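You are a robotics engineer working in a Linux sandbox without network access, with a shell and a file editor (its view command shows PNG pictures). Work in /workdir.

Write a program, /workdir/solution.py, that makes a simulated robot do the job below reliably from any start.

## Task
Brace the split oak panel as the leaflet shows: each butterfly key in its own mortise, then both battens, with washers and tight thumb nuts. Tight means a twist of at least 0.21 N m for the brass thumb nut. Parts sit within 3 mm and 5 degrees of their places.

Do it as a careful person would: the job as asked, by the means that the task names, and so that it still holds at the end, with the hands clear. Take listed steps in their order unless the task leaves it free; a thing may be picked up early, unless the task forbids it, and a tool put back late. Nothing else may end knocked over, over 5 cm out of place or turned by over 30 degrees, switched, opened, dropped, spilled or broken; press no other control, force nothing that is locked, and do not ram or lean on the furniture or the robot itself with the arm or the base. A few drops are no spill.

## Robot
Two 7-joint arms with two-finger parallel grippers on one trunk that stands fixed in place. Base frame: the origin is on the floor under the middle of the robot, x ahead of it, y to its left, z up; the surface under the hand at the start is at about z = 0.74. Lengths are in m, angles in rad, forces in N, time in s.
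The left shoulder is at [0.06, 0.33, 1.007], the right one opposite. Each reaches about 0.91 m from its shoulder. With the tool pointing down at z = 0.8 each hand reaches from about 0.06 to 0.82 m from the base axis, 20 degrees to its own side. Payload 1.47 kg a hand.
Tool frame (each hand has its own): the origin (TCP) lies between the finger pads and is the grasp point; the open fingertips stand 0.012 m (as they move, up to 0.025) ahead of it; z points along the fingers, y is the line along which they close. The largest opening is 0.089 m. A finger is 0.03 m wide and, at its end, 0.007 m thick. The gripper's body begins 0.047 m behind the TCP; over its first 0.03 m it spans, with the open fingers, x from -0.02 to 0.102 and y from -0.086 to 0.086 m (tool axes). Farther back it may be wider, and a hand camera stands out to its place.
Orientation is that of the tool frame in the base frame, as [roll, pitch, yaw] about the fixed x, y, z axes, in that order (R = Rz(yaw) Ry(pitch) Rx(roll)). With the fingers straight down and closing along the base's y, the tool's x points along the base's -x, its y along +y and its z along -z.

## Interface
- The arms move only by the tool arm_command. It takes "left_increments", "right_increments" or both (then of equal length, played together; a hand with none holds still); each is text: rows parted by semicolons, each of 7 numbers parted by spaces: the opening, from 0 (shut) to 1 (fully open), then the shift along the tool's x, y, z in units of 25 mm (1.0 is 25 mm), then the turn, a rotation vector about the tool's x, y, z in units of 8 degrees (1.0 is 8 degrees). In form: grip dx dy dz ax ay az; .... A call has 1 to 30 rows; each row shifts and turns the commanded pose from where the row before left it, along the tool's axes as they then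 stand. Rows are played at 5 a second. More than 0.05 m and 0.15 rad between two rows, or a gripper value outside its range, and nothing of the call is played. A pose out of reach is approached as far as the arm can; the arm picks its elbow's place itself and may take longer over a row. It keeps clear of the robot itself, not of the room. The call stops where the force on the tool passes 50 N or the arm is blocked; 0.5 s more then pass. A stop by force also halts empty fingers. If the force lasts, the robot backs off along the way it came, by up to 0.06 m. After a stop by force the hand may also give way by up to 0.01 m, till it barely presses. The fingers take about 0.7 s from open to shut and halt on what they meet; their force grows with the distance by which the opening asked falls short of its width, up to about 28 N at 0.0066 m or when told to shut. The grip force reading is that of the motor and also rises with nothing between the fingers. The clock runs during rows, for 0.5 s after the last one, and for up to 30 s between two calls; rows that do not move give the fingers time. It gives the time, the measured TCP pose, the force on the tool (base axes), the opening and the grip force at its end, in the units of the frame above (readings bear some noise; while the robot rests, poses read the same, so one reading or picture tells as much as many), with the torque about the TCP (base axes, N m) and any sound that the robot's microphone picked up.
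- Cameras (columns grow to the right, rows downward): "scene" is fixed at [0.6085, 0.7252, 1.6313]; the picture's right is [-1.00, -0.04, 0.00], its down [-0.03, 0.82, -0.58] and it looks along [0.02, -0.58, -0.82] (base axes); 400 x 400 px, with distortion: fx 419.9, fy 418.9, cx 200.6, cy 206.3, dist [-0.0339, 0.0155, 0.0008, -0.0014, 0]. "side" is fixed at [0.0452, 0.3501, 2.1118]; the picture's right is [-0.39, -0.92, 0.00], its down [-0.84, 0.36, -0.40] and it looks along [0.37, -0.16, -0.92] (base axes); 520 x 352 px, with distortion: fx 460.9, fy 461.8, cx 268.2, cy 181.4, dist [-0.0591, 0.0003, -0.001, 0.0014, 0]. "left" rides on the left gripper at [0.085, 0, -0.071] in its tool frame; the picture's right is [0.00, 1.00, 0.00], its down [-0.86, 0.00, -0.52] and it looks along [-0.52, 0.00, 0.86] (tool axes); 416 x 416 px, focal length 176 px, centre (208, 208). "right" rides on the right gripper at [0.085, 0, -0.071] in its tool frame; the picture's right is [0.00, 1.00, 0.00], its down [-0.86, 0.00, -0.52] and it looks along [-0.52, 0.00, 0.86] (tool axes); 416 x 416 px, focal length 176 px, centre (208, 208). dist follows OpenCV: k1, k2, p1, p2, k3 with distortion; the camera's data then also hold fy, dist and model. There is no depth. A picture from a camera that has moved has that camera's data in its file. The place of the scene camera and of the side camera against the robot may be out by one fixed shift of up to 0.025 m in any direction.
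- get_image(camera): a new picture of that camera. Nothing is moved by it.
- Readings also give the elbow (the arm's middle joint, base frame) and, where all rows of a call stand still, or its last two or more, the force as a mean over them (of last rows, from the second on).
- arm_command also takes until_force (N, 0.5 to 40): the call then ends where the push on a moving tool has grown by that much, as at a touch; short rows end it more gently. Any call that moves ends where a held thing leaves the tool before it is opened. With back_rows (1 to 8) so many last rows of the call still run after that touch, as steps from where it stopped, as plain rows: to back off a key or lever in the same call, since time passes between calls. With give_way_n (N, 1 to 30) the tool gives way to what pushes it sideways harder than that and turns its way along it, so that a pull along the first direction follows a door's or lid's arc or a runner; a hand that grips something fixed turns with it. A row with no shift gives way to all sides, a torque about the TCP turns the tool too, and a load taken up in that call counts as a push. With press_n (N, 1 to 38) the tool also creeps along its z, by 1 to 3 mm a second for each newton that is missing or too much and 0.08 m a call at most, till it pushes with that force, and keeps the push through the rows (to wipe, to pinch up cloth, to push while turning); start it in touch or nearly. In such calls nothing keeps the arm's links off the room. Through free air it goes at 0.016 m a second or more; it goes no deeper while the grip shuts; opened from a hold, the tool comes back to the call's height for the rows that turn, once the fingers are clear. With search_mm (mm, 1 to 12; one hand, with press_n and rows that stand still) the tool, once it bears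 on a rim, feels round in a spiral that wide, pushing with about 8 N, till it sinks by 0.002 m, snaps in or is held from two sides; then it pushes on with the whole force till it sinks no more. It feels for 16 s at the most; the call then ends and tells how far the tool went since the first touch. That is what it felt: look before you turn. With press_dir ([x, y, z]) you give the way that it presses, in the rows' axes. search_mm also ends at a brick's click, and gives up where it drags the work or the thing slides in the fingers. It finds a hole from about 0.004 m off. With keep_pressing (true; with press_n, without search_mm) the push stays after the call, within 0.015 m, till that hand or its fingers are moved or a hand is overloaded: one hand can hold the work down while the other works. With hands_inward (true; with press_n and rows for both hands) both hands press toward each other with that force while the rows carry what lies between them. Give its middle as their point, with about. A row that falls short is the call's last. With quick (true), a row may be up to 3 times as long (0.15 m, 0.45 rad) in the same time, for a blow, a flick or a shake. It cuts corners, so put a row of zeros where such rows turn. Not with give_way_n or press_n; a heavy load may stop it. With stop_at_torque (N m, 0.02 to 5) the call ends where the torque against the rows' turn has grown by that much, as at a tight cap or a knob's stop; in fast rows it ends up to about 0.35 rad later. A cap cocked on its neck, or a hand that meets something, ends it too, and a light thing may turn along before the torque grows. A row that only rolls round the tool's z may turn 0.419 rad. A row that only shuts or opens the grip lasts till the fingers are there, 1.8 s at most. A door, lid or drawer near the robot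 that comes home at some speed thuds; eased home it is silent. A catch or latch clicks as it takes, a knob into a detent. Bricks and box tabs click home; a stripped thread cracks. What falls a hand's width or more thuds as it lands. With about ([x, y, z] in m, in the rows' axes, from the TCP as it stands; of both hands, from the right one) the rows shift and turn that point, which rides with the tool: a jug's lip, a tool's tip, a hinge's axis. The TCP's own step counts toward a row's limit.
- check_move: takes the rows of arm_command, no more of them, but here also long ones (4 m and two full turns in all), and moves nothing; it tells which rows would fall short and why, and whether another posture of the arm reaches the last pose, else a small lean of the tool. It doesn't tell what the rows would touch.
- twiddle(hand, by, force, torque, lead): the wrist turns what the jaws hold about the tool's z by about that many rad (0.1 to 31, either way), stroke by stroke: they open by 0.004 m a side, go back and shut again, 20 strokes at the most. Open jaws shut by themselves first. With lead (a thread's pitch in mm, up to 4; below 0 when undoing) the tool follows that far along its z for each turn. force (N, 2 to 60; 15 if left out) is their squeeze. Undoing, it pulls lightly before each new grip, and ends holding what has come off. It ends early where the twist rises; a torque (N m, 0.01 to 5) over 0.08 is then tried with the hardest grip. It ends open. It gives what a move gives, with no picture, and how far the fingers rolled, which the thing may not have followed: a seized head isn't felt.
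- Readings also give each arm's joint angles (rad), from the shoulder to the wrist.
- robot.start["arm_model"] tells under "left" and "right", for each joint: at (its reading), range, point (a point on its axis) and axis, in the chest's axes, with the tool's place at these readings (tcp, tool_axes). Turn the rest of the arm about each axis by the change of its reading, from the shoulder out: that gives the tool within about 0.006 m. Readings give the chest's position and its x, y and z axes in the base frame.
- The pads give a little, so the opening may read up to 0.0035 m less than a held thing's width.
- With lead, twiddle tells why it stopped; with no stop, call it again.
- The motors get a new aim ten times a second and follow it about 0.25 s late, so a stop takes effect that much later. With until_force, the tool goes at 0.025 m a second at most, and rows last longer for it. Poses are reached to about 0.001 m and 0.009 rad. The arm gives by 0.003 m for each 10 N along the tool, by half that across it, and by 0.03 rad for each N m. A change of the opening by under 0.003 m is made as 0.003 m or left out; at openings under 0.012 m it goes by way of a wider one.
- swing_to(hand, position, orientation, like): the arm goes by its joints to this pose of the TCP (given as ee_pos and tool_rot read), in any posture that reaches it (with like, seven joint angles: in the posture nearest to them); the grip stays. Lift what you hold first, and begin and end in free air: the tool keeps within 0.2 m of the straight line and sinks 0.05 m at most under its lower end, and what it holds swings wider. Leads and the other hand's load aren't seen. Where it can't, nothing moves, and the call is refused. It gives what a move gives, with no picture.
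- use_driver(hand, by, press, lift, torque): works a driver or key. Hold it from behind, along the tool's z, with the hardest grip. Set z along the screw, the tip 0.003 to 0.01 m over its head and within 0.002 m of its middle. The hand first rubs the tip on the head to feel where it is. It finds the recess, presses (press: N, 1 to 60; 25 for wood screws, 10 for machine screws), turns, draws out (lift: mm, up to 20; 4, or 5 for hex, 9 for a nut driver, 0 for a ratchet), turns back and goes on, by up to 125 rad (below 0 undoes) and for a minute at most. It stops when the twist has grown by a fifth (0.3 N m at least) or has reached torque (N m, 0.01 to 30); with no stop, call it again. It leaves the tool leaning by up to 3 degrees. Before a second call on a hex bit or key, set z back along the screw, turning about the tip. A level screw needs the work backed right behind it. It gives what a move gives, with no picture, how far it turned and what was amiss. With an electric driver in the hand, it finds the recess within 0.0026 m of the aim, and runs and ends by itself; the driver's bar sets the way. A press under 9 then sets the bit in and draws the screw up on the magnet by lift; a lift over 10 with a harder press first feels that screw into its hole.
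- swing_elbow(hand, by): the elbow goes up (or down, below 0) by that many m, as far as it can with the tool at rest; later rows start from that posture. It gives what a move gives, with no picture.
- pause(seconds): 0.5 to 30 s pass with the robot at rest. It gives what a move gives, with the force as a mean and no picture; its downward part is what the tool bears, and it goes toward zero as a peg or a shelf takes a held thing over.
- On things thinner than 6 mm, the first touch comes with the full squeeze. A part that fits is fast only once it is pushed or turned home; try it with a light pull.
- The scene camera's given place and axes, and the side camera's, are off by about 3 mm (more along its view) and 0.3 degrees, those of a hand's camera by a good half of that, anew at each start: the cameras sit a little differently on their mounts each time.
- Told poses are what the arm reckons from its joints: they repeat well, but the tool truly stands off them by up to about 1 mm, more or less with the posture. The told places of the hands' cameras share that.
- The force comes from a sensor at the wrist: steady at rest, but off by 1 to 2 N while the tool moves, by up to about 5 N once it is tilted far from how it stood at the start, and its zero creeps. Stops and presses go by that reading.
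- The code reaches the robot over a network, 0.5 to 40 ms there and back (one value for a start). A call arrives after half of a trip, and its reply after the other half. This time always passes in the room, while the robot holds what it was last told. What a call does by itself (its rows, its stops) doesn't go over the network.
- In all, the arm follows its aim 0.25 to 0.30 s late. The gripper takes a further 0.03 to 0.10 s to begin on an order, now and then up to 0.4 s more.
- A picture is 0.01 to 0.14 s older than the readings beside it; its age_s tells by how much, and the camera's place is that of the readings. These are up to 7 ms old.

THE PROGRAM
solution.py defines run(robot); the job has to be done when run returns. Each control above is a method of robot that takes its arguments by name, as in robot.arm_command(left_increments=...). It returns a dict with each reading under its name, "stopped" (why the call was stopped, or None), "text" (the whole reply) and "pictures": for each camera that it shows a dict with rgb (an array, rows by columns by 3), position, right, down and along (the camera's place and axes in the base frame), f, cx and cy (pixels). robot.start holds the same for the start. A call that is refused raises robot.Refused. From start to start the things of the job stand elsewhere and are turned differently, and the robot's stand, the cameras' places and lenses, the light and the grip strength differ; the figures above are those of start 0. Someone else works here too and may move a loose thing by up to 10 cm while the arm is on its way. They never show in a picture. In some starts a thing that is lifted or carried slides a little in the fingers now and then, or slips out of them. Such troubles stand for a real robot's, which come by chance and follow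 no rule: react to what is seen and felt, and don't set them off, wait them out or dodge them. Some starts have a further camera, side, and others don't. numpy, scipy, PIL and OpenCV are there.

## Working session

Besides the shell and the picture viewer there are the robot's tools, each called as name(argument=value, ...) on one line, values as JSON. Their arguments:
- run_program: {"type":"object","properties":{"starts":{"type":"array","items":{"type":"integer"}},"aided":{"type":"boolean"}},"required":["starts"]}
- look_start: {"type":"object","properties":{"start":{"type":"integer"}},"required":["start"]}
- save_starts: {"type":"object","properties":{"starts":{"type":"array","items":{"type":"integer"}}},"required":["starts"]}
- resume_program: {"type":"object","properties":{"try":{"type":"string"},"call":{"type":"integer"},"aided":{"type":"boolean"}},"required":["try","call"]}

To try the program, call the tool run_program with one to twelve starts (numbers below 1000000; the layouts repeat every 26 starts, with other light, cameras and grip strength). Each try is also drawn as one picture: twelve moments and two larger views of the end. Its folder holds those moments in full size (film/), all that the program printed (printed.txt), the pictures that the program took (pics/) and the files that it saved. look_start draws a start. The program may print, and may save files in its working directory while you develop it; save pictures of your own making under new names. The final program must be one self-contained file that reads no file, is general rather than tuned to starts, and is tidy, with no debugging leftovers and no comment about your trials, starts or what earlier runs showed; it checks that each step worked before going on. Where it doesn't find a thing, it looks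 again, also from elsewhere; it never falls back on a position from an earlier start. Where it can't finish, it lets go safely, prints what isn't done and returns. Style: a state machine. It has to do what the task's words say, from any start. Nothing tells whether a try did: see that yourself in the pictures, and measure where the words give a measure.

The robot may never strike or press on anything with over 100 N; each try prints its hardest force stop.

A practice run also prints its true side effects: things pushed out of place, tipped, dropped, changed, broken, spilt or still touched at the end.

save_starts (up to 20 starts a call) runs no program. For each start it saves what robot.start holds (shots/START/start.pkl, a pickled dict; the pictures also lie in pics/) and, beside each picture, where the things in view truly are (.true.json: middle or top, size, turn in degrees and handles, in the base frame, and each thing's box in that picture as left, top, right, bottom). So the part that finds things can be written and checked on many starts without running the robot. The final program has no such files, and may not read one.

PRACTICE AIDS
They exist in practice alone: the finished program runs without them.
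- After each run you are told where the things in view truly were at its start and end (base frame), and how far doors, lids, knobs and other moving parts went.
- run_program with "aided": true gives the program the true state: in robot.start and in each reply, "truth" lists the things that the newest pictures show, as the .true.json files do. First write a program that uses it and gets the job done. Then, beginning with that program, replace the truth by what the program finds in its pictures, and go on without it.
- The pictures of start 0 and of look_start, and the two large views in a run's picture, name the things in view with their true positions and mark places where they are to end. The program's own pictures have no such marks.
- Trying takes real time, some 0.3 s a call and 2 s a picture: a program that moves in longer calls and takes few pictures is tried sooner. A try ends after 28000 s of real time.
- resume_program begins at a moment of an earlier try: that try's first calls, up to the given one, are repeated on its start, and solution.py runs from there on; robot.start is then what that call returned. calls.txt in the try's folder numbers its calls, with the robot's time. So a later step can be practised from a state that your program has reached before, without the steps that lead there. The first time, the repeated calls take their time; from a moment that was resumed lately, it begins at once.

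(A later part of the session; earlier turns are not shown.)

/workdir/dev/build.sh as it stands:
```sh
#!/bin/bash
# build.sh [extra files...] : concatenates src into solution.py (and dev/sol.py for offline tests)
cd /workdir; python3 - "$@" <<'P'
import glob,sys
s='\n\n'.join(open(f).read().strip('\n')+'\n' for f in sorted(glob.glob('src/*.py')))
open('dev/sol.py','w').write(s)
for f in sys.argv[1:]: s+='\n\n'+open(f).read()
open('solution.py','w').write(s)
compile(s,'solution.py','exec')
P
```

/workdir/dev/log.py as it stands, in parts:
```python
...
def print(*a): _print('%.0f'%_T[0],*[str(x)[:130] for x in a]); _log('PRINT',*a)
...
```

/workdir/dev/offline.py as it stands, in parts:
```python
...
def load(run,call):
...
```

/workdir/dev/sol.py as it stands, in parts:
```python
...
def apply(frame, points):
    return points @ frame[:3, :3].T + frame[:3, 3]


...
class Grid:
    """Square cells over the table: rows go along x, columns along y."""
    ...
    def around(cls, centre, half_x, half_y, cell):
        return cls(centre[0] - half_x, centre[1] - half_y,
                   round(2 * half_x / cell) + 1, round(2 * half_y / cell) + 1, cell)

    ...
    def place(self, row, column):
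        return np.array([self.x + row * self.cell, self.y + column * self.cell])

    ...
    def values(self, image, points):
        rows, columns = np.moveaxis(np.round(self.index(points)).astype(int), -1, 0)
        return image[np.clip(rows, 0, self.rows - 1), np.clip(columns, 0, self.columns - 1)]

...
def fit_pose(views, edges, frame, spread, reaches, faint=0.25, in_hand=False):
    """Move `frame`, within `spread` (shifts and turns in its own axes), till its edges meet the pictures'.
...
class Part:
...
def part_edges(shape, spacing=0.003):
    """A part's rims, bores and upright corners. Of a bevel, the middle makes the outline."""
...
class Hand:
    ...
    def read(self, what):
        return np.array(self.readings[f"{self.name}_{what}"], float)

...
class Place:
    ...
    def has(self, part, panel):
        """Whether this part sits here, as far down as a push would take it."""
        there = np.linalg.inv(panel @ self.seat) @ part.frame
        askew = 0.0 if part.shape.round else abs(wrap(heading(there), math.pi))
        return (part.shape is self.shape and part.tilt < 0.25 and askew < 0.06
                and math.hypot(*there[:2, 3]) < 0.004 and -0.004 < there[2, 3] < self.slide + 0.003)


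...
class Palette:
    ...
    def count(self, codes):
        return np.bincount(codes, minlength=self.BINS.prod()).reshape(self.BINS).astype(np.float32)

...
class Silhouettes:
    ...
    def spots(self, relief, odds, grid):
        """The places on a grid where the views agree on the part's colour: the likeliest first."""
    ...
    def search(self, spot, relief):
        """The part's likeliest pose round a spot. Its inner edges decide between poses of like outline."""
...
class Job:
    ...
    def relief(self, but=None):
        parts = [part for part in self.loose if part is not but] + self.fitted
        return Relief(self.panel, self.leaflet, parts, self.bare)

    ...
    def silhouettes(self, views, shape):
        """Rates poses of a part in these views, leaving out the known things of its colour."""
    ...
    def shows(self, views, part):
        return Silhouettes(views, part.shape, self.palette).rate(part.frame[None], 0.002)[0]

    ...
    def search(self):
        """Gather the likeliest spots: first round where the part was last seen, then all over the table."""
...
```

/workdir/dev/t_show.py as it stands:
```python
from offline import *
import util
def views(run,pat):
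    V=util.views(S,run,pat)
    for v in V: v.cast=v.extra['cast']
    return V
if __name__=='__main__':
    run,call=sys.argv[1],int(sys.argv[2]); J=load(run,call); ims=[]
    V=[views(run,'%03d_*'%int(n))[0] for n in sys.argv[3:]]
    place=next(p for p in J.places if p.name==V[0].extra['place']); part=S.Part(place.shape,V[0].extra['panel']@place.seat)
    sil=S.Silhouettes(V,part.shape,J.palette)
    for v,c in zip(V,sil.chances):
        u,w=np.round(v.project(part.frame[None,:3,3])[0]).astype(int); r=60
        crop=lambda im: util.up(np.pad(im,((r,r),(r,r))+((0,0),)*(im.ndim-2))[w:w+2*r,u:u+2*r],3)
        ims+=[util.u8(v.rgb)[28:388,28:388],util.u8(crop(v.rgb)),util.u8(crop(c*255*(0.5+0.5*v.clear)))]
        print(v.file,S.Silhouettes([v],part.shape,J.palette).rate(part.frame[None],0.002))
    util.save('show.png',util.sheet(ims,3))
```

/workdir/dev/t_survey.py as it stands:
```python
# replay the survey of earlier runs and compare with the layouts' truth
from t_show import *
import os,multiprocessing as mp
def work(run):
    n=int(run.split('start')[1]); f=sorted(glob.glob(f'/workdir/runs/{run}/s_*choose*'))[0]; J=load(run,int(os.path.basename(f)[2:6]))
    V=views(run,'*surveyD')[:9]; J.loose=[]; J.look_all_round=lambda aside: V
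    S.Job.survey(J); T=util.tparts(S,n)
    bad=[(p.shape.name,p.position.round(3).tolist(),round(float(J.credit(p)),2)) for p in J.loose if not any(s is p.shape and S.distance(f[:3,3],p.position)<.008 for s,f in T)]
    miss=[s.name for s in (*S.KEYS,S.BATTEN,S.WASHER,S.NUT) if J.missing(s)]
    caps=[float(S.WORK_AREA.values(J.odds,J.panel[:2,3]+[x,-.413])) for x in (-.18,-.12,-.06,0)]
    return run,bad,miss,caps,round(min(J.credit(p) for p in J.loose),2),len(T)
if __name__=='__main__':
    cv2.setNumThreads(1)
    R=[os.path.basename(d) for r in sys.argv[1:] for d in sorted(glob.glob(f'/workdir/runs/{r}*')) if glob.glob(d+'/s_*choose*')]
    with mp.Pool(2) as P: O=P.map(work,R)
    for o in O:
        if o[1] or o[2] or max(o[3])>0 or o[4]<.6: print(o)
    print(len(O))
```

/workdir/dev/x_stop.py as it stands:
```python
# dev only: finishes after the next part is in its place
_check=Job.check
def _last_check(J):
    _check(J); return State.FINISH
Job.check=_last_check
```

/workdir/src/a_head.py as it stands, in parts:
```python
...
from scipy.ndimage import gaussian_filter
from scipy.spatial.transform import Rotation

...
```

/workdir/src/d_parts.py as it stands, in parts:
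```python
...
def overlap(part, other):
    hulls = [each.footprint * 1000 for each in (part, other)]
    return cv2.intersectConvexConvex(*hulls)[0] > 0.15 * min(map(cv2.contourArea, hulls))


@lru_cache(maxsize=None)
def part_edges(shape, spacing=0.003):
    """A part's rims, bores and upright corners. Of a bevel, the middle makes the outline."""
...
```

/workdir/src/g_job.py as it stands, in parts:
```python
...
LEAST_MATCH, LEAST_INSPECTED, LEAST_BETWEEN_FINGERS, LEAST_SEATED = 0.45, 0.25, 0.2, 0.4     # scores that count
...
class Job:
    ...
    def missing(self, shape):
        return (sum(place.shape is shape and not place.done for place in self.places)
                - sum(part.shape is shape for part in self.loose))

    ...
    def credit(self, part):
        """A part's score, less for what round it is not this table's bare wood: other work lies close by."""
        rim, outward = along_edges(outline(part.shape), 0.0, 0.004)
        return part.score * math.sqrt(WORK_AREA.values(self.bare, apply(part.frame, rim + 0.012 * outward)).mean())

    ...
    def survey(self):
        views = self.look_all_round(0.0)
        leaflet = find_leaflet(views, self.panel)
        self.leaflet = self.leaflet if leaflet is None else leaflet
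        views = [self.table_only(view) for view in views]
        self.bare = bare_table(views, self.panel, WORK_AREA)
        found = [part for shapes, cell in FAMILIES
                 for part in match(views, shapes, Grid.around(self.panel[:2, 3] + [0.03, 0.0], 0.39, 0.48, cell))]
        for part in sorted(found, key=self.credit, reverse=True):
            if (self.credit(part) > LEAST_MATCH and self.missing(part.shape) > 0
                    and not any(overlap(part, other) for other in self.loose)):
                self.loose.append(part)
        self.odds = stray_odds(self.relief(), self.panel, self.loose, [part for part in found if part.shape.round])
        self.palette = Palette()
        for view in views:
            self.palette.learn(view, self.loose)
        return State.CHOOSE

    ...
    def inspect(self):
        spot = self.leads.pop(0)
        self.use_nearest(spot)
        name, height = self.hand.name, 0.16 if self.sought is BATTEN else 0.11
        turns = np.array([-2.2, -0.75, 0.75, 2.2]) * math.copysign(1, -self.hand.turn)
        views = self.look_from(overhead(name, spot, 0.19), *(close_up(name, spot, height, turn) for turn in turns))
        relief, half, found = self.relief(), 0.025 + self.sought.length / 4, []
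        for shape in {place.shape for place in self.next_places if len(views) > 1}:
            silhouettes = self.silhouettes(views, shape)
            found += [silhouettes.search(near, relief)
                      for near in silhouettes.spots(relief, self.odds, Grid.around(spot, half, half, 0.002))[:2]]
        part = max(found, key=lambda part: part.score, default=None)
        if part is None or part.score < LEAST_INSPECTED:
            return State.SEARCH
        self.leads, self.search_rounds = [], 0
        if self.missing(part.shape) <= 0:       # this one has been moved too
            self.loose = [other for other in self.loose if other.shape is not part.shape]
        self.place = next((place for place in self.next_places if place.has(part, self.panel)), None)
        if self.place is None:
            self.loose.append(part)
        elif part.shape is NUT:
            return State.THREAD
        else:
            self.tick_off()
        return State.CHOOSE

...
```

```bash
cd /workdir/dev; cat > t_seated2.py <<'E'
from t_show import *
import os,re
for run,c0,c1 in (('028_start135',62,77),('028_start136',118,132),('028_start138',126,142)):
    L=open(f'/workdir/runs/{run}/log.txt').read().split('\n')
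    looks=[int(m[2]) for l in L for m in [re.search(r'#(\d+) +look (\d+) inspectD',l)] if m and c0<=int(m[1])<=c1]
    J=load(run,c0); V=[views(run,'%03d_*'%n)[0] for n in looks]; rel=J.relief()
    for p in J.next_places:
        seat=J.panel@p.seat; sil=J.silhouettes(V,p.shape); f=sil.search(seat[:2,3],rel)
        fit=S.fit_pose(V,S.part_edges(p.shape),f.frame,(0.002,)*6,(2,))
        print(run,p.name[:6],'shows seat %.2f'%J.shows(V,S.Part(p.shape,seat)),'found sc %.2f'%f.score,'has',p.has(f,J.panel),'shows %.2f match %.2f'%(J.shows(V,f),fit.match),'z %.1f tilt %.0f'%(S.apply(f.frame,p.shape.middle)[2]*1e3,np.degrees(f.tilt)))
E
python3 t_seated2.py; grep -h "shows" ../runs/02[178]*/log.txt | grep key | awk '$0~/77[0-9]\./ {print $4}' | sort -n | head -8 | tr '\n' ' '
```

```text
028_start135 extra  shows seat 0.56 found sc 0.30 has True shows 0.55 match 0.63 z 772.5 tilt 0
028_start135 medium shows seat 0.02 found sc 0.03 has False shows 0.08 match 0.44 z 780.8 tilt 90
028_start135 large  shows seat 0.01 found sc 0.03 has False shows 0.09 match 0.47 z 800.8 tilt 90
028_start135 small  shows seat 0.00 found sc 0.10 has False shows 0.05 match 0.71 z 779.2 tilt 90
028_start136 medium shows seat 0.01 found sc 0.08 has False shows 0.10 match 0.55 z 781.2 tilt 0
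028_start136 small  shows seat 0.60 found sc 0.33 has True shows 0.62 match 0.63 z 772.8 tilt 0
028_start138 medium shows seat 0.53 found sc 0.33 has True shows 0.56 match 0.63 z 773.4 tilt 0
028_start138 small  shows seat 0.01 found sc 0.05 has False shows 0.10 match 0.53 z 791.9 tilt 90
0.45 0.49 0.50 0.51 0.51 0.52 0.52 0.52 
```

```bash
cd /workdir; python3 - <<'E'
def sub(f,a,b):
    s=open(f).read(); assert s.count(a)==1,(f,a,s.count(a)); open(f,'w').write(s.replace(a,b))
sub('src/a_head.py',"from scipy.spatial","from scipy.optimize import linear_sum_assignment\nfrom scipy.spatial")
sub('src/d_parts.py','''@lru_cache(maxsize=None)
def part_edges''','''def sorted_out(finds, shapes):
    """Of these finds, the best set that has each shape at most as often as it is listed.

    Finds that overlap are one and the same thing: a nut that glints also passes for a washer.
    """
    things = []
    for part in sorted(finds, key=lambda part: -part.score):
        thing = next((thing for thing in things if any(overlap(part, other) for other in thing.values())), None)
        if thing is None:
            things.append({part.shape: part})
        else:
            thing.setdefault(part.shape, part)
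    scores = [[thing[shape].score if shape in thing else 0.0 for thing in things] for shape in shapes]
    return [things[j][shapes[i]] for i, j in zip(*linear_sum_assignment(scores, maximize=True)) if scores[i][j]]


@lru_cache(maxsize=None)
def part_edges''')
f='src/g_job.py'
sub(f,'''        for part in sorted(found, key=self.credit, reverse=True):
            if (self.credit(part) > LEAST_MATCH and self.missing(part.shape) > 0
                    and not any(overlap(part, other) for other in self.loose)):
                self.loose.append(part)
''','''        found = [replace(part, score=self.credit(part)) for part in found]
        self.loose = sorted_out([part for part in found if part.score > LEAST_MATCH],
                                [place.shape for place in self.places])
''')
sub(f,'''        part = max(found, key=lambda part: part.score, default=None)
''','''        for part in found:          # a key in its mortise hides a good third of its edges
            part.score *= 1.5 if any(place.has(part, self.panel) for place in self.steps[0]) else 1.0
        part = max(found, key=lambda part: part.score, default=None)
''')
E
dev/build.sh dev/log.py; cd dev; sed -i 's/round(float(J.credit(p)),2)/round(float(p.score),2)/; s/round(min(J.credit(p) for p in J.loose),2)/round(float(min(p.score for p in J.loose)),2)/; s/o\[4\]<.6/o[4]<.52/' t_survey.py; python3 t_survey.py 017 019 021 027 028; python3 - <<'E'
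from t_show import *
print(S.sorted_out([],[S.NUT]))
J=load('028_start131',344); L=open('/workdir/runs/028_start131/log.txt').read()
import re
looks=[int(m) for m in re.findall(r'look (\d+) searchD',L)][:9]
V=[views('028_start131','%03d_*'%n)[0] for n in looks]
print(J.silhouettes(V,S.NUT).spots(J.relief(),J.odds,S.Grid.around(J.panel[:2,3],.45,.58,.003))[:5])
E
```

```text
('027_start127', [], [], [0.0, 0.0, 0.0, 0.0], 0.51, 14)
('028_start131', [], [], [0.0, 0.0, 0.0, 0.0], 0.47, 14)
52
[]
[array([0.747, 0.467]), array([0.423, 0.431]), array([0.747, 0.575]), array([0.75 , 0.611]), array([0.75 , 0.656])]
```

```bash
cd /workdir/dev; ./lg 028_start131 | grep -B1 -A10 leads | sed -n 1,24p | cut -c1-140
```

```text
 174.9 #110 PRINT fit: the large key slipped from the left hand
 182.8 #116   leads [[568.0, 114.0], [715.0, -9.0], [577.0, -51.0]]
 182.8 #116   leads [[568.0, 114.0], [715.0, -9.0], [577.0, -51.0]]
 201.6 #127   found extra large key [551.3 115.5 781.5] tilt 0 yaw 6 sc 0.17 truth []
 201.6 #127   found large key [555.2 116.2 781.5] tilt 0 yaw 7 sc 0.42 truth []
 201.6 #127   found large key [555.2 116.2 781.5] tilt 0 yaw 7 sc 0.42 truth []
 226.1 #138   grip large key [555.2 116.2 781.5] tilt 0 yaw 7 sc 0.42 r w64 t-0.00 r-0.00 skew0.00 u-0 d2.0 o18 c0.05 large key
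 255.0 #164   grip extra large key [717.9 -53.1 751. ] tilt 0 yaw 173 sc 0.82 r w20 t0.30 r-0.00 skew0.00 u-0 d8.0 o28 c1.50 STAGE
 255.0 #164   landing lean [0.0, 0.3, 0.0] extra large key [340.  60. 751.] tilt 0 yaw 150 sc 0.00
 276.9 #176   grip extra large key [340.7  60.2 751. ] tilt 0 yaw 149 sc 0.00 r w75 t0.00 r0.00 skew0.00 u0 d2.0 o14 c0.04 extra large key
 305.4 #200   grip batten [ 580.4 -165.6  749. ] tilt 0 yaw 17 sc 0.87 r w26 t0.00 r0.00 skew0.00 u0 d6.0 o18 c0.04 first batten
 340.6 #224   grip batten [587.4 297.4 749. ] tilt 0 yaw 9 sc 0.88 l w26 t0.00 r0.00 skew0.00 u0 d6.0 o18 c0.09 second batten
 369.5 #246   grip washer [704.4 391.4 744. ] tilt 0 yaw 0 sc 0.90 l w24 t0.00 r0.00 skew0.00 u0 d4.3 o18 c0.05 washer on the far stud of th
--
 485.0 #331   grip washer [709.4  27.4 744. ] tilt 0 yaw 0 sc 0.91 l w24 t0.14 r-0.00 skew0.00 u0 d2.2 o18 c0.49 washer on the near stud of 
 530.1 #365   leads [[747.0, 467.0], [564.0, -340.0], [423.0, 431.0]]
 530.1 #365   leads [[747.0, 467.0], [564.0, -340.0], [423.0, 431.0]]
 556.1 #379   found thumb nut [745.5 503.3 749.5] tilt 79 yaw -177 sc 0.18 truth []
 556.1 #379   found thumb nut [747.1 464.5 754. ] tilt 90 yaw 179 sc 0.18 truth []
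 556.1 #379   leads [[564.0, -340.0], [423.0, 431.0]]
 583.8 #391   found thumb nut [ 563.6 -337.3  748. ] tilt 0 yaw -112 sc 0.45 truth []
 599.8 #396   grip thumb nut [ 563.6 -337.3  748. ] tilt 0 yaw -112 sc 0.45 r w28 t0.00 r-0.00 skew0.00 u-0 d6.5 o18 c0.50 thumb nut on the 
 745.8 #481 PRINT thread: the thumb nut on the near stud of the first batten does not take its thread
 755.4 #487   leads [[494.0, -13.0], [584.0, 89.0], [551.0, 197.0]]
```

```bash
cd /workdir; python3 dev/resume.py 028_start139 127 choose dev/x_stop.py
```

```text
/workdir/runs/028_start139/s_0127_choose.pkl.gz
```

resume_program(try="028_start139", call=127, aided=true)

```text
start 139: the program ran to its end; ended at 347 s after 83 calls; force stops 0; side effects: none; picture: runs/029_start139/film.png
truly, at the start (base frame, m): small butterfly key middle [0.402, 0.132, 0.751], turned 142.0 degrees; large butterfly key middle [0.551, 0.465, 0.751], turned -95.0 degrees; medium butterfly key middle [0.881, 0.413, 0.751], turned 32.0 degrees; extra large butterfly key middle [0.359, -0.122, 0.751], turned 16.0 degrees; pale batten middle [0.341, 0.313, 0.749], turned -67.0 degrees; pale batten middle [0.588, -0.086, 0.749], turned -86.0 degrees; thick white washer middle [0.704, 0.171, 0.744], turned 158.0 degrees; thick white washer middle [0.718, 0.377, 0.744], turned -109.0 degrees; thick white washer middle [0.578, -0.163, 0.744], turned -117.0 degrees; thick white washer middle [0.706, 0.109, 0.744], turned -91.0 degrees; brass thumb nut middle [0.609, 0.354, 0.748], turned 60.0 degrees; brass thumb nut middle [0.479, 0.477, 0.748], turned -83.0 degrees; brass thumb nut middle [0.718, 0.233, 0.748], turned 25.0 degrees; brass thumb nut middle [0.39, -0.001, 0.748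], turned -94.0 degrees; gilt capital middle [0.444, -0.288, 0.748], turned -90.0 degrees; gilt capital middle [0.384, -0.288, 0.748], turned -90.0 degrees
truly, at the end (base frame, m): small butterfly key middle [0.564, 0.263, 0.772], turned 90.0 degrees; large butterfly key middle [0.564, 0.153, 0.772], turned 90.0 degrees; medium butterfly key middle [0.564, 0.095, 0.772], turned -90.0 degrees; extra large butterfly key middle [0.564, -0.012, 0.772], turned 90.0 degrees; pale batten middle [0.341, 0.313, 0.749], turned -67.0 degrees; pale batten middle [0.588, -0.086, 0.749], turned -86.0 degrees; thick white washer middle [0.704, 0.171, 0.744], turned 158.0 degrees; thick white washer middle [0.718, 0.377, 0.744], turned -109.0 degrees; thick white washer middle [0.578, -0.163, 0.744], turned -117.0 degrees; thick white washer middle [0.706, 0.109, 0.744], turned -91.0 degrees; brass thumb nut middle [0.609, 0.354, 0.748], turned 60.0 degrees; brass thumb nut middle [0.479, 0.477, 0.748], turned -83.0 degrees; brass thumb nut middle [0.718, 0.233, 0.748], turned 25.0 degrees; brass thumb nut middle [0.39, -0.001, 0.748], turned -94.0 degrees; gilt gable middle [0.349, -0.55, 0.767], turned -90.0 degrees; red column middle [0.414, -0.41, 0.79], turned -90.0 degrees
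340 not done: the first batten
340 not done: the second batten
340 not done: the washer on the far stud of the first batten
340 not done: the washer on the near stud of the first batten
340 not done: the washer on the far stud of the second batten
340 not done: the washer on the near stud of the second batten
340 not done: the thumb nut on the far stud of the first batten
340 not done: the thumb nut on the near stud of the first batten
340 not done: the thumb nut on the far stud of the second batten
340 not done: the thumb nut on the near stud of the second batten
```

```bash
cd /workdir/dev; grep -v "  look \|  fit \|settled" ../runs/029_start139/log.txt | cut -c1-220 | head -50
```

```text
   0.0 #127 CHOOSE left 
   0.0 #127 SEARCH left 
 195.3 #131   leads [[934.0, 425.0], [850.0, 647.0], [904.0, 647.0]]
 195.3 #131 SEARCH left 
 195.3 #131   leads [[934.0, 425.0], [850.0, 647.0], [904.0, 647.0]]
 195.3 #131 INSPECT left 
 203.2 #135     SWING l swing_elbow [0.07, 1.15, -0.34, 0.92, 0.48, 0.52, 1.98] -> [-0.05, 1.12, -0.1, 0.94, 0.13, 0.48, 2.14] tool moved [-1.3 -0.6 -0.2] None 1.1s
 215.8 #141     SWING l swing_elbow [-0.4, 1.12, 0.69, 0.83, -0.81, 0.77, -1.9] -> [-0.26, 1.04, 0.32, 0.87, -0.38, 0.67, -2.04] tool moved [-1.   1.6  0.3] None 1.2s
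 215.8 #142   found medium key [933.  422.4 751. ] tilt 0 yaw 115 sc 0.45 truth [('keym', 933, 423, 751, 25.0, 0)]
 215.8 #142 CHOOSE left 
 215.8 #142 DRAG left 
 231.5 #144     l arm_com {'until_force': 3.0} pos [919.9 416.6 786.2] w 0.0 F [0.3 0.  0.4] Tz -0.020 yaw -2.877 j7 0.44 STOP stopped in row 8 (left hand): the force on the tool changed by as much 
 236.5 #145     l arm_com {'press_n': 5.0} pos [886.3 475.6 786. ] w 0.0 F [ 1.2 -2.   5.3] Tz -0.050 yaw -2.881 j7 0.37  
 238.4 #147     RETRY go from [885.3 478.  815.8] to [885.7 475.7 820.9] goal [886.3 475.6 821. ]
 238.4 #147 CHOOSE left 
 238.4 #147 SEARCH left 
 238.4 #147   leads [[898.0, 483.0]]
 238.4 #147 INSPECT left 
 247.1 #151     SWING l swing_elbow [0.02, 1.02, -0.3, 1.16, 0.49, 0.42, 1.92] -> [-0.12, 0.99, -0.09, 1.18, 0.15, 0.38, 2.11] tool moved [-0.  -0.1 -0.1] None 1.1s
 255.4 #156     SWING l swing_elbow [-0.46, 1.04, 0.44, 1.15, -0.69, 0.45, -0.38] -> [-0.39, 1.02, 0.32, 1.17, -0.52, 0.41, -0.46] tool moved [ 0.  -0.3 -0.1] None 1.0s
 260.2 #159     SWING l swing_elbow [-0.52, 1.08, 0.55, 1.13, -0.82, 0.5, -1.77] -> [-0.36, 1.01, 0.26, 1.17, -0.42, 0.4, -1.96] tool moved [-0.3  0.1  0.1] None 1.2s
 260.2 #160   found medium key [903.7 476.8 751. ] tilt 0 yaw -66 sc 0.54 truth [('keym', 903, 477, 751, 24.0, 0)]
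 260.2 #160 CHOOSE left 
 260.2 #160 PICK left 
 271.1 #165     l arm_com {'until_force': 4.0} pos [890.4 470.8 767.4] w 71.0 F [-0.1  0.   0. ] Tz -0.010 yaw -2.728 j7 0.29  
 272.8 #166     l arm_com {} pos [890.4 470.7 767.6] w 52.6 F [ 0.5  0.  -0.1] Tz 0.020 yaw -2.727 j7 0.29  
 274.2 #167     l arm_com {'until_force': 12.0} pos [890.3 470.9 778.9] w 52.6 F [0.1 0.  0. ] Tz 0.000 yaw -2.727 j7 0.28  
 274.2 #167   grip medium key [903.7 476.8 751. ] tilt 0 yaw -66 sc 0.54 l w53 t0.80 r-0.00 skew0.00 u0 d2.4 o18 c2.81 STAGE
 274.2 #167 SET_DOWN left 
 274.2 #167   landing lean [-0.0, 0.8, 0.0] medium key [380. 440. 751.] tilt 0 yaw -150 sc 0.00
 282.2 #169     SWING l swing_elbow [-2.27, 0.87, 1.31, 2.65, -0.2, 0.6, -1.79] -> [-1.76, 0.27, 0.96, 2.6, 0.8, 0.8, -2.52] tool moved [-0.1 -0.3 -0.4] None 1.7s
 284.0 #170     l arm_com {'until_force': 3.0} pos [372.  453.3 767.8] w 53.0 F [-0.1  0.1  0.6] Tz -0.040 yaw 2.093 j7 -2.53 STOP stopped in row 6 (left hand): the force on the tool changed by as much 
 284.9 #171     l arm_com {} pos [372.  453.3 767.8] w 63.2 F [0.1 0.  0.1] Tz -0.010 yaw 2.093 j7 -2.53  
 285.9 #172 CHOOSE left 
 285.9 #172 SEARCH left 
 285.9 #172   leads [[379.0, 441.0]]
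 285.9 #172 INSPECT left 
 291.8 #174     SWING l swing_elbow [-1.45, -1.04, 1.11, 2.76, 0.96, 1.24, -0.76] -> [-0.48, -0.5, 0.15, 2.84, 0.1, 0.8, -0.08] tool moved [-0.3 -0.4  0.5] None 1.7s
 307.3 #183   found medium key [379.1 441.4 751. ] tilt 0 yaw 31 sc 0.53 truth [('keym', 379, 441, 751, -60.0, 0)]
 307.3 #183 CHOOSE left 
 307.3 #183 PICK left 
 318.5 #187     l arm_com {'until_force': 4.0} pos [379.9 441.7 774. ] w 71.0 F [ 0.  -0.3  0.1] Tz -0.010 yaw 2.109 j7 -1.36  
 320.0 #188     l arm_com {} pos [379.9 441.7 774.1] w 52.6 F [0.3 0.1 0. ] Tz -0.010 yaw 2.109 j7 -1.36  
 321.1 #189     l arm_com {'until_force': 12.0} pos [379.8 441.6 786.7] w 52.6 F [-0.1  0.1 -0.1] Tz 0.000 yaw 2.109 j7 -1.35  
 321.1 #189   grip medium key [379.1 441.4 751. ] tilt 0 yaw 31 sc 0.53 l w53 t-0.00 r0.00 skew0.00 u0 d2.0 o18 c0.08 medium key
 321.1 #189 FIT left medium key
 332.6 #199     l arm_com {'until_force': 4.0} pos [564.5  95.  795. ] w 52.6 F [-0.1 -0.1  0.3] Tz 0.000 yaw 1.573 j7 -1.02 STOP stopped in row 6 (left hand): the force on the tool changed by as much 
 334.0 #200     l arm_com {'press_n': 10.0} pos [564.6  94.8 794.7] w 52.6 F [-4.6  2.3 10.2] Tz -0.030 yaw 1.573 j7 -1.02  
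 335.4 #201     l arm_com {} pos [564.4  94.9 794.7] w 62.0 F [0.1 0.  0.2] Tz 0.000 yaw 1.575 j7 -1.02  
 337.3 #203     RETRY go from [563.8  95.3 823.8] to [565.3  94.8 829.7] goal [564.3  94.9 829.7]
```

```bash
cd /workdir; dev/build.sh dev/log.py; cp -r src bak/src_030; awk 'length>120{print FILENAME": "FNR}' src/*.py
```

```text
(no output)
```

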